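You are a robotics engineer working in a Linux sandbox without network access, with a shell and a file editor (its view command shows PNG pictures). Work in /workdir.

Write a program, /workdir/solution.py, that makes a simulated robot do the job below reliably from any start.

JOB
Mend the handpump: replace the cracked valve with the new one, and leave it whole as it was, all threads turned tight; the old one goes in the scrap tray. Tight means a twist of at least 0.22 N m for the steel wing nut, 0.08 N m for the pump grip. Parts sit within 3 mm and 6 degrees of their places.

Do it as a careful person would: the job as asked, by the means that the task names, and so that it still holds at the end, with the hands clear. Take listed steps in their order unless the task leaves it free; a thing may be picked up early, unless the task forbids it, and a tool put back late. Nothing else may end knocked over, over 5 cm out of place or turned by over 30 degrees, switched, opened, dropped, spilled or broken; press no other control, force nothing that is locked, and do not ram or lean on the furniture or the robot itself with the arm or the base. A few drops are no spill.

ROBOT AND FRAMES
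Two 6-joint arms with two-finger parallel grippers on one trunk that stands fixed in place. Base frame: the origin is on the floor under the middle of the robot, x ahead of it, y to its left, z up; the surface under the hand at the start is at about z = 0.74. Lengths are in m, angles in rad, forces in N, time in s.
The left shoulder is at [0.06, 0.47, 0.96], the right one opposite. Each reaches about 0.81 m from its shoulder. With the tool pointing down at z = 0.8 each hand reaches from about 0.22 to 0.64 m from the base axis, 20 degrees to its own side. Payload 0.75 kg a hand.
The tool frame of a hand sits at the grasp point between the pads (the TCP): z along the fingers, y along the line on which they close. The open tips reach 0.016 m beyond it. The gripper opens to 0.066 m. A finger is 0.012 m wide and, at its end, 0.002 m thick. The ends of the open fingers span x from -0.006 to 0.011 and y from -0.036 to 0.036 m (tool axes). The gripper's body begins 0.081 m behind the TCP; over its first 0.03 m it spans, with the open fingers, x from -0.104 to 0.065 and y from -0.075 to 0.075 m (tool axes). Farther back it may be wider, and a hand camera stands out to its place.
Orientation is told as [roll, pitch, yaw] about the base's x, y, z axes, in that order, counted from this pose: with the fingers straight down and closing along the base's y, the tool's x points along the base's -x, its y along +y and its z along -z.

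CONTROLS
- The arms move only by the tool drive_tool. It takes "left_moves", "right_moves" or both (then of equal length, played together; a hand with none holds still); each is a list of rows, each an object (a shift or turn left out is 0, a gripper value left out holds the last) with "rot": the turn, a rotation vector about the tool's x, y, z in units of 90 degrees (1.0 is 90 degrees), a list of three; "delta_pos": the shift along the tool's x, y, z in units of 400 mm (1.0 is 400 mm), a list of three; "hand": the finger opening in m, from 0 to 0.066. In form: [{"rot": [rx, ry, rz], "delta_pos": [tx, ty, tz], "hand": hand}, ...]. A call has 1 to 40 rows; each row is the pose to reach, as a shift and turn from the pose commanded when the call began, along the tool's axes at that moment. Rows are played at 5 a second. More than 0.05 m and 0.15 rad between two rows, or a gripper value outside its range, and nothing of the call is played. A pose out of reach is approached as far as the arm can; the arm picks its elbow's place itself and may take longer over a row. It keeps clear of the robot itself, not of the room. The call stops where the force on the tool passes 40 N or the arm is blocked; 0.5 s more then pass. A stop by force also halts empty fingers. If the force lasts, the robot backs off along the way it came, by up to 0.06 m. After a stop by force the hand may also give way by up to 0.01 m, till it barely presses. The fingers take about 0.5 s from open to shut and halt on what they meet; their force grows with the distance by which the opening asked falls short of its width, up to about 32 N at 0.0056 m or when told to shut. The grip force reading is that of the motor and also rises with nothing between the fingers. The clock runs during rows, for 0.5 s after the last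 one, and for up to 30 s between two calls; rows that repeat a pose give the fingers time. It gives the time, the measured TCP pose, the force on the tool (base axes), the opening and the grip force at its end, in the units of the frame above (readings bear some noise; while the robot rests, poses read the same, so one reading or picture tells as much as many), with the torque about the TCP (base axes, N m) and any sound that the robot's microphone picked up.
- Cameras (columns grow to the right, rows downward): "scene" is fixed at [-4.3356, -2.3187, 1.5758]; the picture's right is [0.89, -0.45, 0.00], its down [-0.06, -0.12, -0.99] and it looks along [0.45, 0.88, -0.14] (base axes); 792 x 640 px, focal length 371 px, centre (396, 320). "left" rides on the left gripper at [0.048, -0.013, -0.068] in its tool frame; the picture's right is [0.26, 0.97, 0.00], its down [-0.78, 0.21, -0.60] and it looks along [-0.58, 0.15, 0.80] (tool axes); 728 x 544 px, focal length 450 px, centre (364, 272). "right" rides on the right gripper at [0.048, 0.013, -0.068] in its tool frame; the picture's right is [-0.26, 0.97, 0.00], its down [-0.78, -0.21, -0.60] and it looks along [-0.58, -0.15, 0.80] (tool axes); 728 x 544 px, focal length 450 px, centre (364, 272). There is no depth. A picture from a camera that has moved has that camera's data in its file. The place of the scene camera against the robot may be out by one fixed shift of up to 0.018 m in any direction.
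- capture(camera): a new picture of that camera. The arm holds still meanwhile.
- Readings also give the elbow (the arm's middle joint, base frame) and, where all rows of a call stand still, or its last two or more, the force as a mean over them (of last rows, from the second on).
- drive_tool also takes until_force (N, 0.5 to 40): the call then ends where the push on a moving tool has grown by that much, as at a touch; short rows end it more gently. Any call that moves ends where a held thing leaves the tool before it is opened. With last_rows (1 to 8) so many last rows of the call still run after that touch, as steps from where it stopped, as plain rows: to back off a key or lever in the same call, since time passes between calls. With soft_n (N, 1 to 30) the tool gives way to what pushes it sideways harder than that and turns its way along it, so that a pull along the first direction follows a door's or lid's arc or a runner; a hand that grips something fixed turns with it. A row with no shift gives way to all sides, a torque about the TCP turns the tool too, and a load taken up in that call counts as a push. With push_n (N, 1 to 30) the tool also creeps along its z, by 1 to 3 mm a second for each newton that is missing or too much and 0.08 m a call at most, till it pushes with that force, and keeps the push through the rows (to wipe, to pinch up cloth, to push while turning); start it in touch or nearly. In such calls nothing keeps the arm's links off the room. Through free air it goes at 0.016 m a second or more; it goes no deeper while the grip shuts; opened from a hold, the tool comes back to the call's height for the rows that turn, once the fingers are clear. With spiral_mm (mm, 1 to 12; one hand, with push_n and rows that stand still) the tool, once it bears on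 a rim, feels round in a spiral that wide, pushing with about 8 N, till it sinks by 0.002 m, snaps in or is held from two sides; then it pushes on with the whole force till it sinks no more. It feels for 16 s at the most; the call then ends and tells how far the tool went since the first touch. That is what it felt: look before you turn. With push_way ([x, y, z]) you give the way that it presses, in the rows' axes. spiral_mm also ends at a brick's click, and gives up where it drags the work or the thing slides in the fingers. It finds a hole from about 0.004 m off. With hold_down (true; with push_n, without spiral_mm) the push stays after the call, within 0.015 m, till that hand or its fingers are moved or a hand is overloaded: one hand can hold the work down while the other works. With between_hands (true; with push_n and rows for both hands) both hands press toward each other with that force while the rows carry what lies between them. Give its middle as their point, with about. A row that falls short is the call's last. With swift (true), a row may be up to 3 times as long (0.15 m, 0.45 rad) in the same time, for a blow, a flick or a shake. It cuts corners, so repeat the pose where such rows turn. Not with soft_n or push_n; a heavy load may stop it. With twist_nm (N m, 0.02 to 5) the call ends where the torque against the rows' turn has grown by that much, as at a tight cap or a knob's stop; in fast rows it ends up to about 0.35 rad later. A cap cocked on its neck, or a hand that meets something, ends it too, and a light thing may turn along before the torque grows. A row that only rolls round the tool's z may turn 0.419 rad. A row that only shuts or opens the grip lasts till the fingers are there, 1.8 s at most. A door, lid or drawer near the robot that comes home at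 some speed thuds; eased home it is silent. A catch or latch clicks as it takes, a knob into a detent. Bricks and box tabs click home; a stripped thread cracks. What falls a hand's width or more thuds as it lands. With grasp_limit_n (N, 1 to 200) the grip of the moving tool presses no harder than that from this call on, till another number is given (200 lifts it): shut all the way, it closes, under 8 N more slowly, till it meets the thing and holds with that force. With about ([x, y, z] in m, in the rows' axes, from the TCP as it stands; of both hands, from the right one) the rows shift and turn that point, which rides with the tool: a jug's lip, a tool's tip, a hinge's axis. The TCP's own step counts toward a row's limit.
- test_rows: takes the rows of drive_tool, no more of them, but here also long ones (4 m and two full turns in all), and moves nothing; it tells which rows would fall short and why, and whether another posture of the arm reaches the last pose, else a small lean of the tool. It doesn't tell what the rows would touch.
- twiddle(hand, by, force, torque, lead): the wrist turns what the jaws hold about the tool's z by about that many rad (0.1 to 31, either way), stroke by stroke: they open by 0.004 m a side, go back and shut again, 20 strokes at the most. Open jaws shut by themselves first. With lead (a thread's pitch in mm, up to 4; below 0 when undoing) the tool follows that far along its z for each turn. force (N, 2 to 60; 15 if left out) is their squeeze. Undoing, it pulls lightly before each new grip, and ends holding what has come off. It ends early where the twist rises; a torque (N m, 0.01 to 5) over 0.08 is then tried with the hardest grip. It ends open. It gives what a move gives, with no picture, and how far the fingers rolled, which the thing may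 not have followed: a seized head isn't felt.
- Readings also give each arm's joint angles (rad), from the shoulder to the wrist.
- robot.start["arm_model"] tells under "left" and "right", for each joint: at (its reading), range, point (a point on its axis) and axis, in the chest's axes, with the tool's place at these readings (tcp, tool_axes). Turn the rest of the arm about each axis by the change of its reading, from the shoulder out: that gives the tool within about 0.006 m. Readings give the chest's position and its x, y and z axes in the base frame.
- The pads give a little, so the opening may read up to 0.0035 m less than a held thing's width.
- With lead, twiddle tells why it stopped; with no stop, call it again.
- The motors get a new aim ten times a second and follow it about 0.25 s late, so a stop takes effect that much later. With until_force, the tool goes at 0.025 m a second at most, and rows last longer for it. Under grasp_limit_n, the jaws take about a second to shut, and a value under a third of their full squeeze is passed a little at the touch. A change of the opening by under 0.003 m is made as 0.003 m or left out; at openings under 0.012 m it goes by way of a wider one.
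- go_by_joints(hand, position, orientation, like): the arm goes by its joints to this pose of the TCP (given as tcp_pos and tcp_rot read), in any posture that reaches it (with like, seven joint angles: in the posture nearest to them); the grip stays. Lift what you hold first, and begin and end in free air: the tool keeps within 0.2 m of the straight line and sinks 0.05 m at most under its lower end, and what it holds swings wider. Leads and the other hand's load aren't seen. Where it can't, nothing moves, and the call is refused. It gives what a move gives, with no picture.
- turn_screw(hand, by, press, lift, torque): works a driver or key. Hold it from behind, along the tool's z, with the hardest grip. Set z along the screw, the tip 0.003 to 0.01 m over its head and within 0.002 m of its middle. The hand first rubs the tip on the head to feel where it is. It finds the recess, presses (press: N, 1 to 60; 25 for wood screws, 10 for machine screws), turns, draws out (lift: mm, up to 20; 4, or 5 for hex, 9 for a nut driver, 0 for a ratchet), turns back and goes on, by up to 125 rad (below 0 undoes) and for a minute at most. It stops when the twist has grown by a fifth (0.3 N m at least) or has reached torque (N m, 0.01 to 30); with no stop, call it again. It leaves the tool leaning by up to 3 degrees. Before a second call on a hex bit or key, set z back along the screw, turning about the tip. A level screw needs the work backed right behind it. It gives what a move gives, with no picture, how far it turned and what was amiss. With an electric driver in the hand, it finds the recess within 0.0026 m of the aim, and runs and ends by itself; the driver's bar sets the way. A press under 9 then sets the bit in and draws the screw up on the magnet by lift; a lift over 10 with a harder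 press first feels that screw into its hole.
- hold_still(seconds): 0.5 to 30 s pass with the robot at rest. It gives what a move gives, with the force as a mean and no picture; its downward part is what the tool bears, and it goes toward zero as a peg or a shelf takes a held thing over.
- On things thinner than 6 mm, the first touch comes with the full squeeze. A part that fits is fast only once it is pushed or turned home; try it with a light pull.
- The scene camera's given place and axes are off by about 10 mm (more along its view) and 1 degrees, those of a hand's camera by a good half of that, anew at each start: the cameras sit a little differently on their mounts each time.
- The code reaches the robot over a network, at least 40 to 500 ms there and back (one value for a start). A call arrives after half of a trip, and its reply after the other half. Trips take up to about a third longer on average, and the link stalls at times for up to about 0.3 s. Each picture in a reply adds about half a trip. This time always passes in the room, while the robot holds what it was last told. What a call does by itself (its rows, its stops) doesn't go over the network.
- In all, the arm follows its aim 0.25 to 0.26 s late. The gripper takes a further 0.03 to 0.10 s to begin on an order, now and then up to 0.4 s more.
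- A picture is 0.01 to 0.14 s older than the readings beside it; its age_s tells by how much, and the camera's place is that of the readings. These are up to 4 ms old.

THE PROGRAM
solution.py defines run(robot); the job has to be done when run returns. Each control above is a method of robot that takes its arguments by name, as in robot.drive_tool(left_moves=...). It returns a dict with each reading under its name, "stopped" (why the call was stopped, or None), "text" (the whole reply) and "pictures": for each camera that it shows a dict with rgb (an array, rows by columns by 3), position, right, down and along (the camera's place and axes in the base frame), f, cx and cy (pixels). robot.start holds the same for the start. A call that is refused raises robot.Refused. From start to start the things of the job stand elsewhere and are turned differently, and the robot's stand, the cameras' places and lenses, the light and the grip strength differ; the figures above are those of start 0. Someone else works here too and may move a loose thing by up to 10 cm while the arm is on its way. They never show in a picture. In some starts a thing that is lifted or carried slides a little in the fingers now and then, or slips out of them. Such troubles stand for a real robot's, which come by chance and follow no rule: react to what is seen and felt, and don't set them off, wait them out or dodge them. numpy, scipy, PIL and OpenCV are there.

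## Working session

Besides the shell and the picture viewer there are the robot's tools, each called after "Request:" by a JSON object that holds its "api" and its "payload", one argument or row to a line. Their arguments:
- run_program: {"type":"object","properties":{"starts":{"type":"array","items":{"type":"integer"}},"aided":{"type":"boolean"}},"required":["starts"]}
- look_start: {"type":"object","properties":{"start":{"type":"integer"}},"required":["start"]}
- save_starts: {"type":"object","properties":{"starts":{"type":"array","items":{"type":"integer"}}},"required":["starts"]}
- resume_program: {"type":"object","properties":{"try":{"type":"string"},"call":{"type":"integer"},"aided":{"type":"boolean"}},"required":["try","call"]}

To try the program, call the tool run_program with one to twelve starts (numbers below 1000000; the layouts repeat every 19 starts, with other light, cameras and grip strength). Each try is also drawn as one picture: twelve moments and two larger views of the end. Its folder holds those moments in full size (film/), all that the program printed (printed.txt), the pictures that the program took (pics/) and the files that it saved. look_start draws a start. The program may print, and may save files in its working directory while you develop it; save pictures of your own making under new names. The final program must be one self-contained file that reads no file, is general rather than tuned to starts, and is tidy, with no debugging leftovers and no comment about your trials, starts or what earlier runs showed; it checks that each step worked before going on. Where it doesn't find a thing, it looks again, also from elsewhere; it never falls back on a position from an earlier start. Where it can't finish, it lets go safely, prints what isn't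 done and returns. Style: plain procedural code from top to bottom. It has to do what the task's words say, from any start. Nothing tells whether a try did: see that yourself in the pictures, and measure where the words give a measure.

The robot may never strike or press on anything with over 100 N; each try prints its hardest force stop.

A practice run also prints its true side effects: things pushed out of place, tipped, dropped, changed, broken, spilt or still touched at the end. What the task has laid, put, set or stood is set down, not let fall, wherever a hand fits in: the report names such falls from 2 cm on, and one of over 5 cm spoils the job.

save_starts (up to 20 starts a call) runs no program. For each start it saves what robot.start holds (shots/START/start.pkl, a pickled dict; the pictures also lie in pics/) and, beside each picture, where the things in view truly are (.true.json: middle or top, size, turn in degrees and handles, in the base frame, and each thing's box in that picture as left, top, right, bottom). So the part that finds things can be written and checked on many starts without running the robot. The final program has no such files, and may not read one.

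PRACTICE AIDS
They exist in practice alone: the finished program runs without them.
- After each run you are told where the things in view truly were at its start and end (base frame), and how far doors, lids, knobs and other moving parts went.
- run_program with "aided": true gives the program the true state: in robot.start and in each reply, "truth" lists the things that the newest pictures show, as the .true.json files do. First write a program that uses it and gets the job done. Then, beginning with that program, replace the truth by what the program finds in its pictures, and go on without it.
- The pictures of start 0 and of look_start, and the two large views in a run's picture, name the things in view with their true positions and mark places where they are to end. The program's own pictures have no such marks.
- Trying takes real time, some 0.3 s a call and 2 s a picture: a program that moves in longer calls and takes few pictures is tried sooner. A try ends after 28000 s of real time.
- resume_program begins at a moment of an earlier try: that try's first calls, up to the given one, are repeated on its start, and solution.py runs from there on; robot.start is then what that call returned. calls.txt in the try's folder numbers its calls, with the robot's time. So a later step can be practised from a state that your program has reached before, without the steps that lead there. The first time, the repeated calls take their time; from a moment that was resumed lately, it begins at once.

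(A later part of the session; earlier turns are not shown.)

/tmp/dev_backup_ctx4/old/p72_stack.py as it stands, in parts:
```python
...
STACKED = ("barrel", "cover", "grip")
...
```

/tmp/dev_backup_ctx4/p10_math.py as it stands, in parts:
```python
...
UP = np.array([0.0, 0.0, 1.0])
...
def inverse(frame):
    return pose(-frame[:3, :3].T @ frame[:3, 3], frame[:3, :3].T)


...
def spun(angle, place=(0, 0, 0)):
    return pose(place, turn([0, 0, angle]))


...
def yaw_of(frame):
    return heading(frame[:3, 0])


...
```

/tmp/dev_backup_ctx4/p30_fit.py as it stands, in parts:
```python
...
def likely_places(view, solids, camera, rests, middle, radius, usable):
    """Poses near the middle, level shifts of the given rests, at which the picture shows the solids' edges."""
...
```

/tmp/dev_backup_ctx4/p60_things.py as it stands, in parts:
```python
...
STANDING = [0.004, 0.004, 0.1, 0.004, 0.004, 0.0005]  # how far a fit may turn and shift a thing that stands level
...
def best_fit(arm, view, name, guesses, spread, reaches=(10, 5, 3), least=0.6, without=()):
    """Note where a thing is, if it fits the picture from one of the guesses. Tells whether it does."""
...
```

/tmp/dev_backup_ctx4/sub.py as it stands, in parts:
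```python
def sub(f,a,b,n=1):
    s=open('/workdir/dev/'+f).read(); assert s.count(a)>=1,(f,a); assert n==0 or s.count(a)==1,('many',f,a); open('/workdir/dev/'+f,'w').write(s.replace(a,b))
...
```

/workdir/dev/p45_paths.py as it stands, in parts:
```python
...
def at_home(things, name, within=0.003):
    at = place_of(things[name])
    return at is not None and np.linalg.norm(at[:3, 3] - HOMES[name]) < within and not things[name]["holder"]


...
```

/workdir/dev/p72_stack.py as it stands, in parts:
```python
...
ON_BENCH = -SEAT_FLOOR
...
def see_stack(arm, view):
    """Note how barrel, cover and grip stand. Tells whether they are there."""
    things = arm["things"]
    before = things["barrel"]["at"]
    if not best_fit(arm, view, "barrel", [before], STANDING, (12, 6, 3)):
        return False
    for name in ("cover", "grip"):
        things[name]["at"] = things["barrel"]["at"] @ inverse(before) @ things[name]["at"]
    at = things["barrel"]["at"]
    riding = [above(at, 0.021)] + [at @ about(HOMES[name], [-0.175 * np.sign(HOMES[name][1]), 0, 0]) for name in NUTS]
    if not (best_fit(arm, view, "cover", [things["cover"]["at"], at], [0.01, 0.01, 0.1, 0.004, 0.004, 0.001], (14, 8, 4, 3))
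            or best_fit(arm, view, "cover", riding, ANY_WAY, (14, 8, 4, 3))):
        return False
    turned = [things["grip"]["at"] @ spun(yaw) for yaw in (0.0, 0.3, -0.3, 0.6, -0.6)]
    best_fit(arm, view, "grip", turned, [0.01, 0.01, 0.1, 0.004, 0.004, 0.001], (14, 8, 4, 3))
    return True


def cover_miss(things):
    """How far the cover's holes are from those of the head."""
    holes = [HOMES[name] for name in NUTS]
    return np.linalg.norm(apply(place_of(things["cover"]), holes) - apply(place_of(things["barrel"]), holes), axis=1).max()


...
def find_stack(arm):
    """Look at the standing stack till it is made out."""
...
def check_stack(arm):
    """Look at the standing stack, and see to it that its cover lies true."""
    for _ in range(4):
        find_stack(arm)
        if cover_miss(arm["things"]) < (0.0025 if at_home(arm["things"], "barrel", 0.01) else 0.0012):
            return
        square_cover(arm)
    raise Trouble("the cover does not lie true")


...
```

```bash
cd /workdir/dev; cat p40_arm.py p45_paths.py
```

```text
# ---------------------------------------------------------------- the arms
# Poses of the hands are in the pump's frame. Each arm keeps what turns its readings into such
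# poses: the offsets of its joints, the place of its base and the place of its camera on the hand.

UPPER_ARM = np.array([0.05955, 0.0, 0.3])
FOREARM, HAND_LENGTH = 0.3, 0.2
WRIST_TO_TOOL = np.array([[0.0, 0, 1], [0, 1, 0], [-1, 0, 0]])
JOINT_LOW = np.array([-3.0, -1.7, 0.36, -2.95, -1.75, -2.95])
JOINT_HIGH = np.array([3.0, 1.17, 2.95, 2.95, 2.12, 2.95])
OPEN = 0.066
ABOVE_ALL = 0.25  # the height that a hand keeps till its arm has seen the pump


class Trouble(Exception):
    """A step that could not be done."""


class Slipped(Trouble):
    """A thing is not where it should be, in the fingers or elsewhere; the step can be begun again."""


def given_camera(picture):
    before, _, after = np.linalg.svd(np.array([picture[key] for key in ("right", "down", "along")]).T)
    return pose(picture["position"], before @ after)


def new_arm(robot, side, things):
    left = 1 if side == "left" else -1
    arm = dict(robot=robot, side=side, shoulder=np.array([0.06, 0.47 * left, 0.96]),
               signs=np.array([-left, 1, 1, -left, 1, -left]), offsets=np.zeros(6), base=pose(-BENCH_HEIGHT * UP),
               things=things, sightings=[], barred=[], load=0.0, grip=OPEN, pressing=0, floor=ABOVE_ALL,
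               base_doubt=[0.17, 0.1, 0.1] if left > 0 else [0.03, 0.01, 0.01], height_doubt=0.0005 if left > 0 else 0.003)
    read(arm, robot.start)
    arm["mount"] = arm["given_mount"] = inverse(chain(arm, arm["joints"])[0]) @ given_camera(robot.start["pictures"][side])
    anchor(arm)
    return arm


def chain(arm, joints):
    """The tool's pose for these joint angles, with a point on each joint's axis and its direction."""
    q = joints * arm["signs"]
    upper = turn([0, 0, q[0]]) @ turn([0, q[1], 0])
    fore = upper @ turn([0, q[2] - np.pi / 2, 0]) @ turn([q[3], 0, 0])
    hand = fore @ turn([0, q[4], 0]) @ turn([q[5], 0, 0])
    elbow = arm["shoulder"] + upper @ UPPER_ARM
    wrist = elbow + FOREARM * fore[:, 0]
    points = np.array([arm["shoulder"], arm["shoulder"], elbow, wrist, wrist, wrist])
    axes = np.array([UP, upper[:, 1], upper[:, 1], fore[:, 0], fore[:, 1], hand[:, 0]]) * arm["signs"][:, None]
    return pose(wrist + HAND_LENGTH * hand[:, 0], hand @ WRIST_TO_TOOL), points, axes


def jacobian_of(arm, joints):
    tool, points, axes = chain(arm, joints)
    return np.vstack([np.cross(axes, tool[:3, 3] - points).T, axes.T])


def hand_at(arm, joints=None):
    """Where the hand truly is."""
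    return arm["base"] @ chain(arm, (arm["joints"] if joints is None else joints) + arm["offsets"])[0]


def joints_for(arm, hand):
    """The joint readings that put the hand at this pose, or None if it is out of reach."""
    tool = inverse(arm["base"]) @ hand
    wrist = tool[:3, 3] - HAND_LENGTH * tool[:3, 2] - arm["shoulder"]
    reach, upper, bend = np.linalg.norm(wrist), np.linalg.norm(UPPER_ARM), np.arctan2(UPPER_ARM[0], UPPER_ARM[2])
    if not 0.1 < reach < upper + FOREARM:
        return None
    lift = np.arccos(wrist[2] / reach) - np.arccos((upper ** 2 + reach ** 2 - FOREARM ** 2) / (2 * upper * reach)) - bend
    fold = np.pi - np.arccos((upper ** 2 + FOREARM ** 2 - reach ** 2) / (2 * upper * FOREARM)) + bend
    rest = (turn([0, 0, heading(wrist)]) @ turn([0, lift + fold - np.pi / 2, 0])).T @ tool[:3, :3] @ WRIST_TO_TOOL.T
    joints = np.array([heading(wrist), lift, fold, np.arctan2(rest[1, 0], -rest[2, 0]),
                       np.arccos(np.clip(rest[0, 0], -1, 1)), np.arctan2(rest[0, 1], rest[0, 2])])
    joints = joints * arm["signs"] - arm["offsets"]
    return joints if (joints > JOINT_LOW).all() and (joints < JOINT_HIGH).all() and joints[4] > 0.2 else None


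def refined(arm, joints, tool, stiffness):
    """Joint angles near these that agree better with a reading of the tool's pose."""
    now = chain(arm, joints)[0]
    weights = np.array([4.0, 4, 4, 1, 1, 1])
    miss = weights * np.r_[(tool - now)[:3, 3], turn_vector(tool[:3, :3] @ now[:3, :3].T)]
    rates = weights[:, None] * jacobian_of(arm, joints)
    return joints + np.linalg.solve(rates.T @ rates + stiffness * np.eye(6), rates.T @ miss)


def read(arm, reply):
    """Take in a reply."""
    side = arm["side"]
    axes = Rotation.from_euler("xyz", reply[side + "_tcp_rot"]).as_matrix() @ FINGERS_DOWN
    joints = np.delete(np.array(reply[side + "_joint angles"], float), 2)
    arm["joints"] = refined(arm, joints, pose(reply[side + "_tcp_pos"], axes), 1.0)
    arm["gap"] = reply[side + "_finger_gap"]
    arm["force"] = np.array(reply[side + "_ft_force"], float)
    arm["torque"] = np.array(reply[side + "_wrist_torque"], float)
    arm["reply"] = reply  #dev


def lag_of(arm, joints, way):
    """How far the command must lead the joints, against their weight and their friction."""
    tool, points, axes = chain(arm, joints)
    lever = lambda place: (np.cross(place - points, -UP) * axes).sum(1)
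    weight = lever(points[3] + 0.08 * tool[:3, 2]) + arm["load"] * lever(tool[:3, 3])
    weight[1] += 0.4 * lever(points[2])[1]
    friction = np.array([0.3, 0.22 + 0.8 * abs(weight[1]), 0.38, 0.17, 0.12, 0.38])
    return np.radians(way * friction - np.array([0, 2.15, 1.9, 4.0, 4.5, 0]) * weight)


def anchor(arm):
    """Command the pose that the arm is in, so that the commanded pose is known."""
    arm["way"] = np.zeros(6)
    arm["aim"] = np.clip(arm["joints"] + lag_of(arm, arm["joints"], arm["way"]), JOINT_LOW - 0.05, JOINT_HIGH + 0.05)
    tool = chain(arm, arm["aim"])[0]
    try:
        read(arm, arm["robot"].go_by_joints(
            hand=arm["side"], position=tool[:3, 3].tolist(), like=np.insert(arm["aim"], 2, 0.0).tolist(),
            orientation=Rotation.from_matrix(tool[:3, :3] @ FINGERS_DOWN).as_euler("xyz").tolist()))
    except arm["robot"].Refused:
        note("anchor refused")  #dev
        arm["aim"] = arm["joints"]


def short_steps(arm, start, end):
    """Joint angles from one command to the next, none farther from the last than a row may be."""
    longest = (0.047, 0.415 if np.array_equal(start[:5], end[:5]) else 0.145)
    for count in itertools.count(2 + int(np.abs(end - start).max() / 0.415)):
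        steps = np.linspace(start, end, count)
        tools = [chain(arm, joints)[0] for joints in steps]
        if np.less([apart(one, other) for one, other in zip(tools, tools[1:])], longest).all():
            return list(steps[1:])


def send(arm, aims, grip=None, **options):
    """Play commanded joint angles as rows. Tells whether all of them were played."""
    arm["grip"] = arm["grip"] if grip is None else float(grip)
    steps = [arm["aim"]]
    for aim in aims:
        steps += short_steps(arm, steps[-1], aim)
    for first in range(1, len(steps), 40):
        start = inverse(chain(arm, arm["aim"])[0])
        rows = []
        for arm["aim"] in steps[first:first + 40]:
            step = start @ chain(arm, arm["aim"])[0]
            rows.append(dict(delta_pos=(step[:3, 3] / 0.4).tolist(),
                             rot=(turn_vector(step[:3, :3]) / (np.pi / 2)).tolist(), hand=arm["grip"]))
        try:
            reply = arm["robot"].drive_tool(**{arm["side"] + "_moves": rows}, **options)
        except arm["robot"].Refused:
            note("REFUSED", traceback.format_exc())  #dev
            anchor(arm)
            return False
        read(arm, reply)
        trace(arm, len(rows))  #dev
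        stopped = reply["stopped"] or "out of reach" in reply["text"]
        if stopped:
            anchor(arm)
        if held_by(arm) and arm["gap"] < arm["width"] - 0.004:
            count_as_let_go(arm)
            raise Slipped(f"the {arm['side']} hand has lost what it held")
        if stopped:
            return False
    return True


def follow(arm, path, lead=None, start=None):
    """The commands that take the joints along a path. No joint is turned back for a trifle."""
    aims, last = [], arm["joints"] if start is None else start
    for joints in path:
        change = joints - last
        moving = (change * arm["way"] > 0) | (np.abs(change) > 0.0012)
        arm["way"], last = np.where(moving, np.sign(change), arm["way"]), np.where(moving, joints, last)
        aims.append(last + lag_of(arm, last, arm["way"]) + (0 if lead is None else lead))
    return aims


def between(start, end, share):
    return pose(start[:3, 3] + share * (end[:3, 3] - start[:3, 3]),
                turn(share * turn_vector(end[:3, :3] @ start[:3, :3].T)) @ start[:3, :3])


def apart(one, other):
    """The distance and the angle between two poses."""
    return np.linalg.norm(one[:3, 3] - other[:3, 3]), np.linalg.norm(turn_vector(one[:3, :3] @ other[:3, :3].T))


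def reach_for(arm, hand):
    joints = joints_for(arm, hand)
    if joints is None:
        raise Trouble(f"the {arm['side']} arm cannot reach {np.round(hand[:3, 3], 3)}")
    return joints


def eased(count):
    share = np.arange(1, count + 1) / count
    return share - np.sin(2 * np.pi * share) / (4 * np.pi)


def line_to(arm, start, hand, step):
    """Joint angles along a straight line, about a step apart."""
    shift, angle = apart(start, hand)
    count = int(np.ceil(max(shift / step, angle / min(6 * step, 0.08)))) + 1
    return [reach_for(arm, between(start, hand, share)) for share in eased(count)]


def glide(arm, hand, step=0.01, lead=None, start=None):
    """Go in a straight line. Returns the lead that would have made the joints arrive exactly."""
    path = line_to(arm, hand_at(arm) if start is None else start, hand, step)
    if not send(arm, follow(arm, path, lead, None if start is None else reach_for(arm, start))):
        raise Trouble(f"the {arm['side']} hand was stopped on its way")
    return np.clip(path[-1] - arm["joints"] + (0 if lead is None else lead), -0.02, 0.02)


def home_in(arm, hand, rise):
    """Come down exactly on a pose, each joint from one side only. Returns the lead with which to go on down."""
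    goal, lead = reach_for(arm, hand), np.zeros(6)
    back = reach_for(arm, above(hand, rise)) - goal
    start = goal + np.where(back > 0, 1, -1) * np.maximum(np.abs(back), 0.007)
    for _ in range(5):
        aims = follow(arm, rows_between(arm, arm["joints"], start, 0.15) + [start], lead)
        arm["way"] = np.sign(goal - start)
        if not send(arm, aims + follow(arm, [start + share * (goal - start) for share in eased(5)], lead, start)):
            raise Trouble(f"the {arm['side']} hand was stopped on its way")
        miss = apply(hand_at(arm), TIPS) - apply(hand, TIPS)
        note("home in", miss * 1000, np.degrees(lead))  #dev
        if np.hypot(*miss[:2]) < 0.0005 and abs(miss[2]) < 0.001:
            break
        lead = np.clip(lead + goal - arm["joints"], -0.02, 0.02)
    return lead


def set_grip(arm, gap, rows=2, **options):
    return send(arm, [arm["aim"]] * rows, gap, **options)


def tool_axes(azimuth, lean, spin=0.0):
    """Fingers down, then leaning towards the azimuth; at no spin they close across that way."""
    return turn([0, 0, azimuth]) @ turn([0, -lean, 0]) @ turn([0, 0, spin]) @ FINGERS_DOWN


def tips_at(place, axes):
    """The hand's pose that has the middle of the fingertips at a place."""
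    return pose(np.asarray(place) - axes @ TIPS, axes)


def bearing(arm, place):
    """The azimuth from the arm's shoulder to a place."""
    return heading(np.asarray(place)[:2] - apply(arm["base"], arm["shoulder"])[:2])


# ---------------------------------------------------------------- keeping clear of things

WORK_AREA = (0.78, -0.42)  # farther ahead or to the right, where other things may stand, the hands keep high
PLATFORM = (0.182, 0.855)  # how far the robot's own body reaches ahead and up


def hand_solids(arm, gap):
    """What the hand takes up, in the tool's frame."""
    side = np.sign(arm["mount"][1, 3])
    solids = [block((-0.029, -0.076, -0.105), (0.027, 0.076, -0.081), "black"),
              block((0.02, 0.013 * side - 0.012, -0.088), (0.065, 0.013 * side + 0.012, -0.065), "black"),
              block((-0.104, -0.023, -0.135), (-0.055, 0.023, -0.09), "black"),
              block((-0.055, -0.02, -0.14), (0.025, 0.02, -0.1), "black"),
              drum((0, 0, -0.22), (0, 0, -0.14), 0.044, "black")]
    for way in (-1, 1):
        ys = sorted([way * (gap / 2 + 0.004), way * (gap / 2 + 0.03)])
        solids += [finger_piece(gap, way, 0.0, 0.062), block((-0.029, ys[0], -0.081), (0.03, ys[1], -0.0455), "black")]
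    return solids


def new_thing(solids, at=None):
    return dict(solids=solids, skin=skin(solids), at=at, holder=None, in_hand=None)


def place_of(thing):
    """A thing's pose, or None if it is not known."""
    return hand_at(thing["holder"]) @ thing["in_hand"] if thing["holder"] else thing["at"]


def note_place(thing, at):
    if thing["holder"]:
        thing["in_hand"] = inverse(hand_at(thing["holder"])) @ at
    else:
        thing["at"] = at


def held_by(arm):
    return [thing for thing in arm["things"].values() if thing["holder"] is arm]


def count_as_held(arm, names):
    for name in names:
        thing = arm["things"][name]
        thing.update(holder=arm, in_hand=inverse(hand_at(arm)) @ thing["at"])
    arm["width"] = arm["gap"]


def count_as_let_go(arm):
    for thing in held_by(arm):
        thing.update(at=place_of(thing), holder=None)
    arm["load"] = 0.0


def at_home(things, name, within=0.003):
    at = place_of(things[name])
    return at is not None and np.linalg.norm(at[:3, 3] - HOMES[name]) < within and not things[name]["holder"]


def clearance_test(arm, gap, without=()):
    """A function that tells how much room the forearm, the hand and its load have at given joint angles."""
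    other = arm["other"]
    cloud = np.vstack([apply(hand_at(other), skin(hand_solids(other, other["gap"]), 0.02))] +
                      [apply(place_of(thing), thing["skin"]) for name, thing in arm["things"].items()
                       if place_of(thing) is not None and thing["holder"] is not arm and name not in without])
    solids = hand_solids(arm, gap)
    for thing in held_by(arm):
        solids += moved(thing["solids"], thing["in_hand"])
    corners, tall = skin(solids, 0.05), cloud[cloud[:, 2] > 0.08][::3]

    def room(joints):
        tool, points, _ = chain(arm, joints + arm["offsets"])
        hand = arm["base"] @ tool
        local = apply(inverse(hand), cloud)
        near = ((local > corners.min(0) - 0.03) & (local < corners.max(0) + 0.03)).all(1)
        x, y, z = apply(tool, corners).T
        heights = apply(hand, corners)[:, 2] - arm["floor"]
        forearm = [drum(*apply(arm["base"], points[2:4]), 0.04, "black")]
        beyond = np.maximum(np.minimum(WORK_AREA[0] - x, y - WORK_AREA[1]), z - BENCH_HEIGHT - 0.28)
        body = (np.vstack([apply(tool, corners), apply(chain(arm, joints)[0], corners)])[:, ::2] - PLATFORM).max(1)
        return min(0.03, distance_to(solids, local[near]), distance_to(forearm, tall), beyond.min(), body.min(),
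                   heights[corners[:, 2] < -0.04].min(), heights.min() + 0.015)

    return room


def raised(arm, hand, height):
    """Joint angles for the pose at another height, drawn in towards the shoulder as far as need be."""
    inward = -np.array([np.cos(bearing(arm, hand[:3, 3])), np.sin(bearing(arm, hand[:3, 3])), 0])
    for back in np.arange(0, 0.2, 0.01):
        joints = joints_for(arm, pose((height - hand[2, 3]) * UP + back * inward) @ hand)
        if joints is not None:
            return joints
    return None


def rows_between(arm, start, end, pace):
    """A smooth run of joint angles from one posture to another."""
    marks = [hand_at(arm, start + share * (end - start)) for share in np.linspace(0, 1, 5)]
    shift, angle = 4 * np.max([apart(a, b) for a, b in zip(marks, marks[1:])], axis=0)
    count = int(np.ceil(max(shift / 0.03, angle / 0.105, np.abs(end - start).max() / 0.16, 0.1) / pace))
    return [start + share * (end - start) for share in eased(count)]


def route(arm, goal):
    """The quickest way with room to a posture, by way of postures above and beside its two ends."""
    room = clearance_test(arm, max(arm["gap"], arm["grip"]))
    marks = [arm["joints"], goal]
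    ends, rooms = [hand_at(arm, mark) for mark in marks], [room(mark) for mark in marks]
    top = max(end[2, 3] for end in ends)
    for end in ends:
        marks += [raised(arm, end, top + more) for more in (0.0, 0.03, 0.06, 0.1, 0.15, 0.2, 0.26)]
        marks += [raised(arm, pose([x, y, 0]) @ end, height) for x, y in ((-0.06, 0), (0.06, 0), (0, -0.06), (0, 0.06))
                  for height in (end[2, 3] + 0.01, top + 0.06, top + 0.15)]
    marks = [mark for mark in marks if mark is not None]
    hands = [hand_at(arm, mark) for mark in marks]

    def length(one, other):
        return max(np.linalg.norm((hands[one] - hands[other])[:3, 3]) / 0.03, np.abs(marks[one] - marks[other]).max() / 0.13)

    def lack_of_room(one, other):
        lack = 0.0
        for share in sorted(np.linspace(1, 0, int(2.5 * length(one, other)) + 1, endpoint=False), key=lambda s: 7 * s % 1):
            joints = marks[one] + share * (marks[other] - marks[one])
            here, away = room(joints), np.array([apart(hand_at(arm, joints), end)[0] for end in ends])
            if here < min(0.006, *(rooms + 0.03 * away - 0.003)):
                return np.inf
            lack = max(lack, min(0.02, *(rooms + 0.12 * away - 0.003)) - here)
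        return lack

    queue, reached = [(0.0, 0.0, 0, 0, 0.0)], {}
    while queue and 1 not in reached:
        estimate, cost, mark, before, lack = heapq.heappop(queue)
        if mark in reached or estimate == np.inf:
            continue
        if lack < 0:
            lack = lack_of_room(before, mark)
            heapq.heappush(queue, (estimate + 800 * lack, cost + 800 * lack, mark, before, lack))
            continue
        reached[mark] = before, lack
        for other in set(range(len(marks))) - set(reached):
            further = cost + length(mark, other) + 1.5
            heapq.heappush(queue, (further + length(other, 1), further, other, mark, -1.0))
    if 1 not in reached:
        raise Trouble(f"there is no free way for the {arm['side']} arm")
    path, mark = [], 1
    while mark:
        before, lack = reached[mark]
        path, mark = rows_between(arm, marks[before], marks[mark], 0.6 if lack > 0.003 else 1.0) + path, before
        note("   leg", hands[mark][:3, 3], round(lack, 4))  #dev
    return path


def go(arm, hand, gap=None):
    """Go to a pose, round whatever stands in the way. The fingers open to a gap at once if there is room, else at the end."""
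    if gap is not None and (gap < arm["grip"] or clearance_test(arm, gap)(arm["joints"]) > 0.008):
        arm["grip"] = gap
    for _ in range(2):
        if send(arm, follow(arm, route(arm, reach_for(arm, hand)))) and (gap in (None, arm["grip"]) or set_grip(arm, gap)):
            return
    arm["barred"].append(hand)
    raise Trouble(f"the {arm['side']} arm was stopped on its way")


def make_way(arm):
    """Draw the arm back to its own side."""
    rest = arm["base"] @ pose([0.3, 0.47 * np.sign(arm["shoulder"][1]), 1.1], tool_axes(0, 0))
    if apart(hand_at(arm), rest)[0] > 0.06:
        go(arm, rest)


def ease_of(arm, joints):
    """Above zero where the joints keep well within their ranges."""
    return min((joints - JOINT_LOW - [0, 0, 0.12, 0, 0, 0]).min(), (JOINT_HIGH - joints).min(), joints[4] - 0.3)


def best_of(arm, options, gap, without=(), wanted=0.012):
    """Of options (cost, hand poses, ...), the best one whose poses are all in reach and clear of things.

    Its cost is raised for lack of room. None if there is no such option.
    """
    room, best = clearance_test(arm, gap, without), None
    for option in sorted(options, key=lambda option: option[0]):
        if best and option[0] >= best[0]:
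            break
        postures = [joints_for(arm, hand) for hand in option[1]]
        ease = min(-1 if joints is None else ease_of(arm, joints) for joints in postures)
        barred = any((np.array(apart(hand, other)) < (0.02, 0.2)).all() for hand in option[1] for other in arm["barred"])
        least = min(room(joints) for joints in postures) if ease > 0 and not barred else 0
        cost = option[0] + 100 * max(wanted - least, 0) + 2 * max(0.15 - ease, 0)
        if least > 0.001 and (not best or cost < best[0]):
            best = (cost,) + option[1:]
    return best
```

```bash
cd /workdir/dev; cat p50_calib.py dev_hooks.py fin.py vis.py
```

```text
# ---------------------------------------------------------------- looking, and learning the arms' errors

def look(arm):
    """A new picture from the hand's camera, with where the joints and the fingers are."""
    picture = arm["robot"].capture(camera=arm["side"])["pictures"][arm["side"]]
    arm["joints"] = refined(arm, arm["joints"], given_camera(picture) @ inverse(arm["given_mount"]), 0.02)
    view = prepare(picture)
    view.update(joints=arm["joints"], gap=arm["gap"], camera=hand_at(arm) @ arm["mount"])
    keep(arm, view)  #dev
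    return view


def scenery(arm, view, without=()):
    """Whatever else is known, as something that can hide a thing or lie behind it."""
    other = arm["other"]
    solids = BENCH + moved(fingers(view["gap"]), view["camera"] @ inverse(arm["mount"]), HIDES)
    if np.linalg.norm(hand_at(other)[:2, 3]) < 0.3:
        solids += moved(hand_solids(other, other["gap"]), hand_at(other), HIDES)
    for name, thing in arm["things"].items():
        if name not in without and place_of(thing) is not None:
            solids += moved(thing["solids"], place_of(thing), HIDES)
    return solids


def learn_mount(arm, views):
    """Find the camera's place on the hand from the fingers in its pictures. Tells whether two of them agree on it."""
    def refitted(view, start, reaches):
        motion, share, count, _ = fit(view, fingers(view["gap"]), start, start[:3, 3], [0.01] * 3 + [0.006] * 3, reaches)
        note("mount", share, count, (inverse(motion) @ start - arm["mount"])[:3, 3] * 1000)  #dev
        return share * (count > 100), inverse(motion) @ start

    starts = [refitted(view, pose(shift) @ arm["mount"], (60, 30, 12, 5, 3))[1] for view in views
              for shift in (-0.006 * UP, 0.006 * UP)]
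    results = max(([refitted(view, start, (5, 3)) for view in views] for start in starts),
                  key=lambda results: sum(share for share, _ in results))
    mounts = np.array([mount for share, mount in results if share > 0.8])
    if len(mounts) > 1:
        arm["mount"] = pose(mounts[:, :3, 3].mean(0), Rotation.from_matrix(mounts[:, :3, :3]).mean().as_matrix())
    return len(mounts) > 1


def blue_of(view):
    return view["tint"][..., 0] > 0.08


def aim_by_blue(view, solids, camera, hiding):
    """Turn the camera so that the model's blue covers the picture's. Returns it and how well the two agree."""
    cell, margin = 8, 14
    wide = dict(view, centre=view["centre"] + margin * cell, size=view["size"] + 2 * margin * cell)
    model = stuff_map(wide, solids, camera, cell) == STUFFS.index("blue")
    free = np.isin(stuff_map(view, hiding, camera, cell), [STUFFS.index("room"), STUFFS.index("wood")])
    seen = cv2.resize(blue_of(view).astype(np.float32), free.shape[::-1], interpolation=cv2.INTER_AREA)
    score = cv2.matchTemplate(model.astype(np.float32), ((2 * seen - 1) * free).astype(np.float32), cv2.TM_CCORR)
    shift = (np.array(np.unravel_index(score.argmax(), score.shape))[::-1] - margin) * cell
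    rays = rays_through(view, camera, [view["centre"], view["centre"] + shift])
    return pose(camera[:3, 3], turn(np.cross(*rays)) @ camera[:3, :3]), score.max() / max(model.sum(), 1)


def fit_pump(arm, view, rough, without=()):
    """The camera's pose at which the pump fits the picture, and its covariance. None, if it does not fit."""
    names = [name for name in ("base", "cage") + STACKED if at_home(arm["things"], name) and name not in without]
    solids = sum((moved(arm["things"][name]["solids"], place_of(arm["things"][name])) for name in names), [])
    if rough:
        view = dict(view, camera=aim_by_blue(view, solids, view["camera"], scenery(arm, view, arm["things"]))[0])
    motion, share, count, covariance = fit(
        view, solids, view["camera"], view["camera"][:3, 3], [0.1] * 3 + [0.02] * 3 if rough else [0.02] * 3 + [0.004] * 3,
        (24, 16, 8, 4, 3) if rough else (8, 4, 3), scenery(arm, view, names))
    camera = inverse(motion) @ view["camera"]
    note("sight", round(share, 2), count, "off", (camera - hand_at(arm) @ arm["mount"])[:3, 3] * 1000, np.degrees(apart(camera, hand_at(arm) @ arm["mount"])[1]).round(2))  #dev
    return (camera, covariance) if share >= 0.6 and count >= 120 else (None, None)


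def sight_pump(arm, view, rough=False, without=()):
    """Learn the camera's place and the arm's errors from the pump in a picture. Tells whether it shows there."""
    camera, covariance = fit_pump(arm, view, rough, without)
    if camera is None:
        return False
    _, points, axes = chain(arm, view["joints"])
    place = apply(inverse(arm["base"]), camera[:3, 3])
    rates = np.vstack([arm["base"][:3, :3] @ axes.T, arm["base"][:3, :3] @ np.cross(axes, place - points).T])
    covariance = 2 * covariance + 0.0005 ** 2 * rates @ rates.T + np.diag([0.0005 ** 2] * 3 + [0.0001 ** 2] * 3)
    arm["sightings"].append((view["joints"], camera, np.linalg.inv(np.linalg.cholesky(covariance))))
    learn_errors(arm)
    view["camera"] = camera
    return True


def learn_errors(arm):
    """Fit the joints' offsets and the base's place to all sightings of the pump."""
    first = arm.setdefault("first_base", arm["base"])
    mount = arm.setdefault("first_mount", arm["mount"])
    pivot = apply(first, arm["shoulder"])
    spread = np.r_[np.radians([1, 0.6, 0.6, 4, 2, 4]), np.radians([0.5, 0.5]), arm["base_doubt"], 0.01,
                   np.radians([0.1] * 3), [0.0002] * 3]

    def install(values):
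        values = values * spread
        arm["offsets"] = values[:6]
        arm["base"] = about(pivot, values[6:9], values[9:12]) @ first
        arm["mount"] = about((0, 0, 0), values[12:15], values[15:]) @ mount

    def misses(values):
        install(values)
        out = [values]
        for joints, camera, weight in arm["sightings"]:
            model = hand_at(arm, joints) @ arm["mount"]
            miss = weight @ np.r_[turn_vector(model[:3, :3] @ camera[:3, :3].T), (model - camera)[:3, 3]]
            out.append(miss / (1 + miss @ miss / 25) ** 0.25)
        return np.concatenate(out)

    arm["errors"] = least_squares(misses, arm.get("errors", np.zeros(len(spread))), max_nfev=12, xtol=1e-4).x
    install(arm["errors"])


def watching(arm, target, axes, distance):
    """The hand's pose that has the target near the middle of its picture, a little away from the fingers."""
    return pose(target - axes @ apply(arm["mount"], distance * unit([0, -0.1, 1])), axes)


def look_at(arm, target, distance, lean=0.0, swing=0.0, spin=0.0):
    """Take a picture of a place, as nearly as can be with this lean and swung this far round it."""
    target, options = np.asarray(target, float), []
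    wanted = bearing(arm, target) + swing
    hiding = [solid for thing in arm["things"].values() if thing["holder"] is None and thing["at"] is not None
              for solid in moved(thing["solids"], thing["at"])]
    for farther in (1.0, 1.2, 1.5):
        for more in np.radians(np.arange(-30, 61, 10)):
            for aside in np.radians(np.arange(-105, 106, 15)):
                hand = watching(arm, target, tool_axes(wanted + aside, lean + more, spin), distance * farther)
                options.append((abs(more) + 0.4 * abs(aside) + 1.5 * (farther - 1), [hand]))
    eyes = np.array([apply(option[1][0], arm["mount"][:3, 3]) for option in options])
    start = target + 0.1 * unit(eyes - target)
    blocked = [cast(hiding, a, unit(b - a)[None])[1][0] >= 0 if option[0] < 1.0 else True
               for a, b, option in zip(start, eyes, options)]
    best = best_of(arm, [(cost + 0.8 * hidden, hands) for (cost, hands), hidden in zip(options, blocked)], OPEN, wanted=0.025)
    if best is None:
        return None
    go(arm, best[1][0], None if held_by(arm) else OPEN)
    return look(arm)


def learn_camera(arm):
    """Find the camera's place on the hand, with the fingers against the bench."""
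    for y in (0.3, 0.15, 0.0):
        look_from = watching(arm, apply(arm["base"], [0.42, y * np.sign(arm["shoulder"][1]), BENCH_HEIGHT]),
                             tool_axes(yaw_of(arm["base"]) - 0.5 * np.sign(arm["shoulder"][1]), -0.35), 0.42)
        go(arm, look_from)
        views = [look(arm)]
        for gap in (0.045, 0.025):
            set_grip(arm, gap)
            views.append(look(arm))
        arm["grip"] = OPEN
        if learn_mount(arm, views):
            return
    raise Trouble(f"the {arm['side']} camera does not show its fingers")


def blue_middle(arm, view, height, usable=True):
    """The middle of what is blue over the bench, taken to be at this height. None if there is too little of it."""
    eye = view["camera"][:3, 3]
    rays = rays_through(view, view["camera"], np.argwhere(blue_of(view) & usable)[:, ::-1])
    rays = rays[rays[:, 2] < -0.15]
    spots = eye + rays * (height - eye[2]) / rays[:, 2:]
    x, y, _ = apply(inverse(arm["base"]), spots).T
    spots = spots[(x > 0.2) & (x < WORK_AREA[0]) & (y > WORK_AREA[1] + 0.1)]
    return np.median(spots, axis=0) if len(spots) > 1200 else None


def set_base(arm, view, base):
    arm["base"] = arm["other"]["base"] = base
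    view["camera"] = hand_at(arm) @ arm["mount"]


def find_pump(arm):
    """Find the pump on the bench, and the side that its spout is on. From then on, poses are counted from it."""
    things, first = arm["things"], arm["base"]
    solids = sum((things[name]["solids"] for name in ("base",) + STACKED), [])
    for swing in (0.0, 0.7, -0.7):
        for y in (0.2, -0.05, 0.45):
            view = look_at(arm, [0.47, y, 0.1], 0.36, -0.1, swing)
            middle = blue_middle(arm, view, 0.11) if view else None
            if middle is None:
                continue
            hiding, hand = scenery(arm, view, things), inverse(first) @ hand_at(arm)
            bases = [inverse(spun(yaw, middle * [1, 1, 0])) @ first for yaw in np.radians(np.arange(0, 360, 15))]
            scores = [aim_by_blue(view, solids, base @ hand @ arm["mount"], moved(hiding, base @ inverse(first)))[1]
                      for base in bases]
            note("pump", middle, np.round(scores, 2))  #dev
            for best in np.argsort(scores)[::-1][:4]:
                set_base(arm, view, bases[best])
                camera = fit_pump(arm, view, True)[0]
                if camera is not None:
                    hiding = moved(fingers(view["gap"]), camera @ inverse(arm["mount"])) + BARREL + HEAD + COVER + PLUNGER
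                    as_is, turned = (tint_miss(view, moved(SPOUT, spun(yaw)), camera, hiding) > 0.33 for yaw in (0, np.pi))
                    note("spout", [tint_miss(view, moved(SPOUT, spun(yaw)), camera, hiding) for yaw in (0, np.pi)])  #dev
                    set_base(arm, view, spun(np.pi * as_is) @ bases[best])
                    if as_is != turned and sight_pump(arm, view, True):
                        return
            set_base(arm, view, first)
    raise Trouble("the pump is not to be found")


def learn_arm(arm, tour):
    """Look at the pump from several sides (distance, lean, swing, spin) till the arm's errors are known."""
    for spare in (0.0, 0.25):
        for distance, lean, swing, spin in tour:
            view = look_at(arm, 0.12 * UP, distance, lean, swing + spare, spin)
            if view:
                sight_pump(arm, view, len(arm["sightings"]) < 4) or sight_pump(arm, view, True)
            arm["floor"] = (ABOVE_ALL, ABOVE_ALL, 0.03, 0.0)[min(len(arm["sightings"]), 3)]
        if len(arm["sightings"]) >= max(len(tour) - 1, 3):
            note("offsets", arm["side"], np.degrees(arm["offsets"]), arm["errors"], inverse(arm["base"])[:3, 3])  #dev
            return
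    raise Trouble(f"the {arm['side']} camera does not make out the pump")
import pickle, time, io, traceback
np.set_printoptions(precision=2, suppress=True, linewidth=220)
_LOG = open("log.txt", "w")
_N = [0, 0]
def note(*a):
    print(*a, file=_LOG, flush=True)
def trace(arm, n):
    r = arm["reply"]; h = hand_at(arm)
    extra = [l for l in r["text"].split("\n") if not l.startswith(("left_", "right_", "chest", "time", "stops so far", "left joints", "right joints"))]
    note(f"   . {arm['side'][0]} t={r['time_s']} n={n} p={h[:3,3]*1000} gap={arm['gap']*1000:.1f} F={arm['force']} T={arm['torque']} lag={np.degrees(arm['aim']-arm['joints'])}", r["stopped"] or "", extra or "")
def _dump(arm, name, light):
    class P(pickle.Pickler):
        def persistent_id(self, o):
            if o is arm["robot"]: return "robot"
            if isinstance(o, dict) and "text" in o and "stopped" in o: return "reply"
            if light and any(o is t["skin"] for t in arm["things"].values()): return "skin"
    with open(name, "wb") as f: P(f).dump(arm)
def _load(name, robot=None):
    class U(pickle.Unpickler):
        def persistent_load(self, k): return robot if k == "robot" else None
    return U(open(name, "rb")).load()
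def keep(arm, view):
    _N[0] += 1
    _dump(arm, f"view{_N[0]:03d}.pkl", True)
    note(f"picture {_N[0]} {arm['side']} t={arm['reply']['time_s']}")
    for t in _N[1] or []:
        if "centre" in t and "crusher" not in t["name"]:
            note("      TRUTH", t["name"], t["centre"], "yaw", t["yaw"], "tilt", t["tilt"], t["foot_top_z"])
def spy(robot):
    cap = robot.capture
    def capture(**k):
        r = cap(**k); _N[1] = r.get("truth"); return r
    robot.capture = capture
def checkpoint(left, k):
    t = max(left["reply"]["time_s"], left["other"]["reply"]["time_s"])
    left["step"] = k
    _dump(left, f"state{k:02d}.pkl", False); note(f"===== checkpoint {k} t={t}")
def restore(robot, name):
    left = _load(name, robot); r = robot.hold_still(seconds=0.5)
    for a in (left, left["other"]): read(a, r)
    for a in (left,left['other']): a.setdefault('barred',[])
    for k,S in SHAPES.items(): left['things'][k].update(solids=S,skin=skin(S))
    return left, left["other"]

RESUME = {}
def resumed(robot):
    if robot.start["time_s"] < 5: return None
    import glob
    for f in glob.glob(RESUME_FROM + "/state*.pkl"):
        L = _load(f, robot)
        if np.abs(np.delete(robot.start["left_joint angles"], 2) - L["joints"]).max() < 0.004 and L["step"] >= RESUME.get("min", 0):
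            return restore(robot, f)[0], L["step"]
    raise RuntimeError("no state")
RESUME_FROM = "/workdir/runs/0[3-9][0-9]_start*"
"""Build the tidy single file."""
import re,glob,os,sys
here=os.path.dirname(os.path.abspath(__file__))
src=[open(f).read().strip('\n') for f in sorted(glob.glob(here+'/p[0-9][0-9]_*.py'))]
L=[re.sub(r'#final ','',l) for l in '\n\n\n'.join(src).split('\n') if not l.rstrip().endswith('#dev')]
s=re.sub(r'\n{4,}','\n\n\n','\n'.join(L)).strip('\n')+'\n'
open(sys.argv[1] if len(sys.argv)>1 else here+'/../solution.py','w').write(s)
import json,os,glob
here=os.path.dirname(os.path.abspath(__file__))
for f in ['p00_head.py','p10_math.py','p20_solids.py','p25_parts.py','p30_fit.py','p40_arm.py','p45_paths.py','p50_calib.py']+sorted(os.path.basename(f) for f in glob.glob(here+'/p[67]*.py')):
    exec(compile(open(os.path.join(here,f)).read(),f,'exec'))
np.set_printoptions(precision=4, suppress=True, linewidth=170)
def loadpic(path):
    c=json.load(open(path.replace('.png','.json'))); c['rgb']=cv2.imread(path)[...,::-1].copy()
    v=prepare(c); v['raw']=c['rgb']
    A=np.array([c['right'],c['down'],c['along']]).T
    u,_,w=np.linalg.svd(A)
    return v,pose(c['position'],u@w)
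def overlay(view,solids,camera,scale=1,reach=3,crop=None,im=None):
    pts,px,n,a,b=visible_edges(view,solids,camera,4)
    off,clear=search_edges(view,px,n,a,b,reach)
    if im is None: im=cv2.resize(view['raw'][...,::-1],None,fx=scale,fy=scale,interpolation=cv2.INTER_CUBIC)
    for p,o,c in zip(px,off,clear):
        col=(0,255,0) if c>0 and abs(o)<1 else (0,255,255) if c>0 else (255,0,255)
        cv2.circle(im,tuple(int(x) for x in np.round(((p+.5)*scale-.5)*16)),14,col,-1,cv2.LINE_AA,4)
    return im
def sheet(ims,cols,path='/workdir/v/t.png',rot=True,scale=1):
    ims=[cv2.rotate(i,cv2.ROTATE_180) if rot else i for i in ims]
    if scale!=1: ims=[cv2.resize(i,None,fx=scale,fy=scale,interpolation=cv2.INTER_AREA if scale<1 else cv2.INTER_CUBIC) for i in ims]
    while len(ims)%cols: ims.append(ims[0]*0)
    cv2.imwrite(path,np.vstack([np.hstack(ims[i:i+cols]) for i in range(0,len(ims),cols)]))
import pickle,glob
def _load(name):
    class U(pickle.Unpickler):
        def persistent_load(self,k): return None
    a=U(open(name,'rb')).load()
    for t in a.get('things',{}).values():
        if isinstance(t,dict) and t.get('skin',0) is None: t['skin']=_skin(t['solids'])
    if isinstance(a.get('things',{}).get('base'),dict): fresh(a['things'])
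    return a
def fresh(T):
    for k,S in SHAPES.items(): T[k]['solids']=S
_sk={}
def _skin(s):
    k=pickle.dumps(s)
    if k not in _sk: _sk[k]=skin(s)
    return _sk[k]
def runviews(run):
    """views of a run: dict n -> (view, arm dict, camera in pump frame)"""
    d='/workdir/runs/'+run
    pk=sorted(glob.glob(d+'/view*.pkl')); out={}
    arms=[_load(p) for p in pk]
    pics=sorted(glob.glob(d+'/pics/*_left.png')+glob.glob(d+'/pics/*_right.png'),key=lambda f:int(os.path.basename(f).split('_')[0]))[-len(pk):]
    for i,(a,f) in enumerate(zip(arms,pics)):
        out[i+1]=(f,a)
    return out
def rv(run,n,_c={}):
    if run not in _c: _c[run]=runviews(run)
    f,a=_c[run][n]; v,_=loadpic(f); v.update(joints=a['joints'],gap=a['gap'],file=f,camera=hand_at(a)@a['mount'])
    return v,a,hand_at(a)@a['mount']
def note(*a): pass
def trace(*a): pass
def keep(*a): pass
```

```bash
cd /workdir; for r in 026_start16 026_start2 034_start10 034_start14 035_start1 035_start14; do echo "=== $r"; n=$(grep -n "left the tool" runs/$r/log.txt | head -1 | cut -d: -f1); sed -n "$((n-3)),$((n+40))p" runs/$r/log.txt | grep -E "left the tool|TRUTH (steel|valve cage|cracked)|^picture" | head -14 | cut -c1-200; cat runs/$r/printed.txt | head -5| cut -c1-200; done
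```

```text
=== 026_start16
   . r t=539.8 n=12 p=[  23.34 -186.93  101.37] gap=0.0 F=[-4.8 -3.7 -1.2] T=[0.   0.   0.06] lag=[-3.79  1.76 -5.64  0.15  1.88 -0.2 ] stopped in row 10 (right hand): the held thing left the tool; th
picture 45 left t=552.3
      TRUTH cracked valve [0.486, -0.065, 0.751] yaw 18.0 tilt 0 [0.74, 0.763]
picture 46 left t=560.0
      TRUTH cracked valve [0.486, -0.065, 0.751] yaw 18.0 tilt 0 [0.74, 0.763]
picture 47 left t=570.3
the fingers missed the old valve
the old valve is not where it was
the right hand has lost what it held
the right nut is not where it was
real 2234 cpu 261
=== 026_start2
   . l t=408.4 n=33 p=[ 29.16 351.78 230.08] gap=63.0 F=[ 0.6  0.3 -3.1] T=[ 0.08 -0.05  0.02] lag=[ 64.98  -1.23  -5.19 -65.67 -32.91 105.57] stopped in row 7 (left hand): the held thing left the too
picture 34 left t=417.9
      TRUTH valve cage [0.49, 0.199, 0.796] yaw -90.0 tilt 3 [0.78, 0.811]
picture 35 left t=423.3
picture 36 left t=428.4
the cage is not where it was
take out the cage ke_out
    for _ in attempts(arm, name):
             ~~~~~~~~^^^^^^^^^^^
  File "solution.py", line 1837, in attempts
=== 034_start10
   . l t=331.0 n=6 p=[ -8.11 -63.85 220.62] gap=0.0 F=[ 0.1  1.3 -1.5] T=[-0.07 -0.03  0.01] lag=[ 0.15 -1.99 -1.28 -0.34  0.48 -0.45] stopped in row 6 (left hand): the held thing left the tool; the c
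picture 30 left t=337.2
      TRUTH steel wing nut [0.303, 0.169, 0.751] yaw 130.0 tilt 0 [0.74, 0.762]
      TRUTH steel wing nut [0.49, 0.04, 0.92] yaw -164.0 tilt 0 [0.909, 0.931]
picture 31 left t=350.5
      TRUTH steel wing nut [0.303, 0.169, 0.751] yaw 130.0 tilt 0 [0.74, 0.762]
      TRUTH steel wing nut [0.49, 0.04, 0.92] yaw -164.0 tilt 0 [0.909, 0.931]
picture 32 left t=362.8
the left hand has lost what it held
the right hand cannot get at the old valve
the right hand cannot get at the old valve
the right hand cannot get at the old valve
the right hand cannot get at the old valve
=== 034_start14
   . l t=373.5 n=34 p=[-73.52 -57.77 176.74] gap=0.0 F=[-2.5  2.4 -1.1] T=[-0.04 -0.02 -0.01] lag=[  -7.3   -15.47   60.72   78.76  -44.76 -133.08] stopped in row 13 (left hand): the held thing left t
picture 34 left t=377.6
      TRUTH steel wing nut [0.327, 0.171, 0.751] yaw 119.0 tilt 0 [0.74, 0.762]
      TRUTH steel wing nut [0.49, 0.04, 0.92] yaw -7.0 tilt 0 [0.909, 0.931]
picture 35 left t=395.4
      TRUTH steel wing nut [0.327, 0.171, 0.751] yaw 119.0 tilt 0 [0.74, 0.762]
      TRUTH steel wing nut [0.49, 0.04, 0.92] yaw -7.0 tilt 0 [0.909, 0.931]
picture 36 left t=415.3
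the left arm cannot reach [-0.01 -0.06  0.22]
the left hand has lost what it held
Cannot go on: the right nut is not to be found
Not done: take off the right wing nut
Not done: lift off barrel, head and cover
=== 035_start1
   . l t=751.3 n=14 p=[-175.88   67.33  238.64] gap=0.0 F=[-0.3  0.6 -0.1] T=[-0.05 -0.01 -0.01] lag=[-14.39  29.71 -42.82  -0.46  11.28   4.1 ] stopped in row 8 (left hand): the held thing left the t
picture 61 left t=755.3
      TRUTH valve cage [0.49, 0.1, 0.794] yaw -89.0 tilt 0 [0.78, 0.809]
      TRUTH steel wing nut [0.307, 0.172, 0.751] yaw 154.0 tilt 0 [0.74, 0.762]
      TRUTH steel wing nut [0.327, 0.228, 0.751] yaw -180.0 tilt 0 [0.74, 0.762]
picture 62 left t=776.2
      TRUTH valve cage [0.49, 0.1, 0.794] yaw -89.0 tilt 0 [0.78, 0.809]
      TRUTH steel wing nut [0.307, 0.172, 0.751] yaw 154.0 tilt 0 [0.74, 0.762]
      TRUTH steel wing nut [0.327, 0.228, 0.751] yaw -180.0 tilt 0 [0.74, 0.762]
picture 63 left t=796.5
      TRUTH valve cage [0.49, 0.1, 0.794] yaw -89.0 tilt 0 [0.78, 0.809]
the left hand has lost what it held
The pump is mended.
=== 035_start14
   . l t=227.6 n=20 p=[-164.54   67.47   64.03] gap=0.0 F=[ 0.5 -0.3  1. ] T=[ 0.05  0.01 -0.01] lag=[ 0.3  -0.19 -0.22 -0.12  0.01  0.22] stopped in row 20 (left hand): the held thing left the tool; 
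picture 27 left t=231.4
      TRUTH steel wing nut [0.325, 0.169, 0.751] yaw -63.0 tilt 0 [0.74, 0.762]
      TRUTH steel wing nut [0.49, 0.04, 0.913] yaw -90.0 tilt 0 [0.902, 0.923]
picture 28 left t=240.1
      TRUTH steel wing nut [0.49, 0.04, 0.913] yaw -90.0 tilt 0 [0.902, 0.923]
the left hand has lost what it held
The pump is mended.
```

```bash
cd /workdir/dev; cat > /tmp/ed.py <<'EOF'
import sys; sys.path.insert(0,'/workdir/dev')
from sub import *
sub('p72_stack.py','''    """Look at the standing stack, and see to it that its cover lies true."""
    for _ in range(4):
        find_stack(arm)
        if cover_miss(arm["things"]) < (0.0025 if at_home(arm["things"], "barrel", 0.01) else 0.0012):
            return
''','''    """Look at the standing stack, and see to it that its cover lies as true as the hand can lay it."""
    for allowed in (0.0012, 0.0016, 0.002, 0.003, 0.003):
        find_stack(arm)
        if cover_miss(arm["things"]) < max(allowed, 0.0025 * at_home(arm["things"], "barrel", 0.01)):
            return
''')
sub('p72_stack.py','''    before = things["barrel"]["at"]
    if not best_fit(arm, view, "barrel", [before], STANDING, (12, 6, 3)):
        return False
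    for name in ("cover", "grip"):
        things[name]["at"] = things["barrel"]["at"] @ inverse(before) @ things[name]["at"]
    at = things["barrel"]["at"]
''','''    before = things["barrel"]["at"]
    if not best_fit(arm, view, "barrel", [before], STANDING, (12, 6, 3), without=STACKED if search else ()):
        rests = [spun(yaw_of(before) + yaw, ON_BENCH * UP) for yaw in np.radians(np.arange(-48, 49, 12))]
        guesses = likely_places(view, things["barrel"]["solids"], view["camera"], rests, before[:3, 3], 0.12, 1.0)
        if not best_fit(arm, view, "barrel", guesses, STANDING, (12, 6, 3), without=STACKED):
            return False
    at = things["barrel"]["at"]
    for name in ("cover", "grip"):
        things[name]["at"] = at @ inverse(before) @ things[name]["at"]
''')
EOF
python /tmp/ed.py; cat sub.py; grep -n "def see_stack" -A26 p72_stack.py
```

```text
def sub(f,a,b,n=1):
    s=open('/workdir/dev/'+f).read(); assert s.count(a)>=1,(f,a); assert n==0 or s.count(a)==1,('many',f,a); open('/workdir/dev/'+f,'w').write(s.replace(a,b))
def cut(f,a,b,new):
    s=open('/workdir/dev/'+f).read(); i=s.index(a); j=s.index(b,i) if b else len(s); open('/workdir/dev/'+f,'w').write(s[:i]+new+s[j:])
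34:def see_stack(arm, view):
35-    """Note how barrel, cover and grip stand. Tells whether they are there."""
36-    things = arm["things"]
37-    before = things["barrel"]["at"]
38-    if not best_fit(arm, view, "barrel", [before], STANDING, (12, 6, 3), without=STACKED if search else ()):
39-        rests = [spun(yaw_of(before) + yaw, ON_BENCH * UP) for yaw in np.radians(np.arange(-48, 49, 12))]
40-        guesses = likely_places(view, things["barrel"]["solids"], view["camera"], rests, before[:3, 3], 0.12, 1.0)
41-        if not best_fit(arm, view, "barrel", guesses, STANDING, (12, 6, 3), without=STACKED):
42-            return False
43-    at = things["barrel"]["at"]
44-    for name in ("cover", "grip"):
45-        things[name]["at"] = at @ inverse(before) @ things[name]["at"]
46-    riding = [above(at, 0.021)] + [at @ about(HOMES[name], [-0.175 * np.sign(HOMES[name][1]), 0, 0]) for name in NUTS]
47-    if not (best_fit(arm, view, "cover", [things["cover"]["at"], at], [0.01, 0.01, 0.1, 0.004, 0.004, 0.001], (14, 8, 4, 3))
48-            or best_fit(arm, view, "cover", riding, ANY_WAY, (14, 8, 4, 3))):
49-        return False
50-    turned = [things["grip"]["at"] @ spun(yaw) for yaw in (0.0, 0.3, -0.3, 0.6, -0.6)]
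51-    best_fit(arm, view, "grip", turned, [0.01, 0.01, 0.1, 0.004, 0.004, 0.001], (14, 8, 4, 3))
52-    return True
53-
54-
55-def cover_miss(things):
56-    """How far the cover's holes are from those of the head."""
57-    holes = [HOMES[name] for name in NUTS]
58-    return np.linalg.norm(apply(place_of(things["cover"]), holes) - apply(place_of(things["barrel"]), holes), axis=1).max()
59-
60-
--
124:def see_stack_in_hand(arm):
125-    """Note how far the barrel has slid down in the fingers. Tells whether the head is still well clear of them."""
126-    things, view = arm["things"], look(arm)
127-    maps, at, scores = edge_maps(view, 1.0), place_of(things["barrel"]), []
128-    solids = [dict(HEAD[0], edges=CREASES)] + SPOUT + moved(BARREL, np.eye(4), HIDES)
129-    hiding = moved(fingers(view["gap"]), hand_at(arm), HIDES)
130-    slides = np.arange(-0.004, 0.04, 0.001)
131-    for slide in slides:
132-        _, pixels, normals, _, _ = visible_edges(view, moved(solids, above(at, -slide)) + hiding, view["camera"], 4.0)
133-        columns, rows = (pixels + 1).astype(int).T
134-        scores.append(maps[way_of(normals), rows, columns].sum() / max(len(rows), 40))
135-    note("slide", slides[np.argmax(scores)].round(3), round(max(scores), 2), np.sort(scores)[-8].round(2))  #dev
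136-    for name in STACKED:
137-        note_place(things[name], above(place_of(things[name]), -slides[np.argmax(scores)]))
138-    slid = (inverse(things["barrel"]["in_hand"]) - SIDE_GRASP)[2, 3]
139-    return slid < 0.016 and abs(arm["gap"] - arm["width"]) < 0.0012
140-
141-
142-def release_stack(arm, at):
143-    """Let the stack down the last bit to where it is to stand, and draw the hand back."""
144-    things = arm["things"]
145-    move_stack(arm, above(at, 0.004), 0.004)
146-    arm["load"] = 0.0
147-    glide(arm, above(hand_at(arm), at[2, 3] - place_of(things["barrel"])[2, 3]), 0.002)
148-    count_as_let_go(arm)
149-    motion = at @ inverse(things["barrel"]["at"])
150-    for name in STACKED:
```

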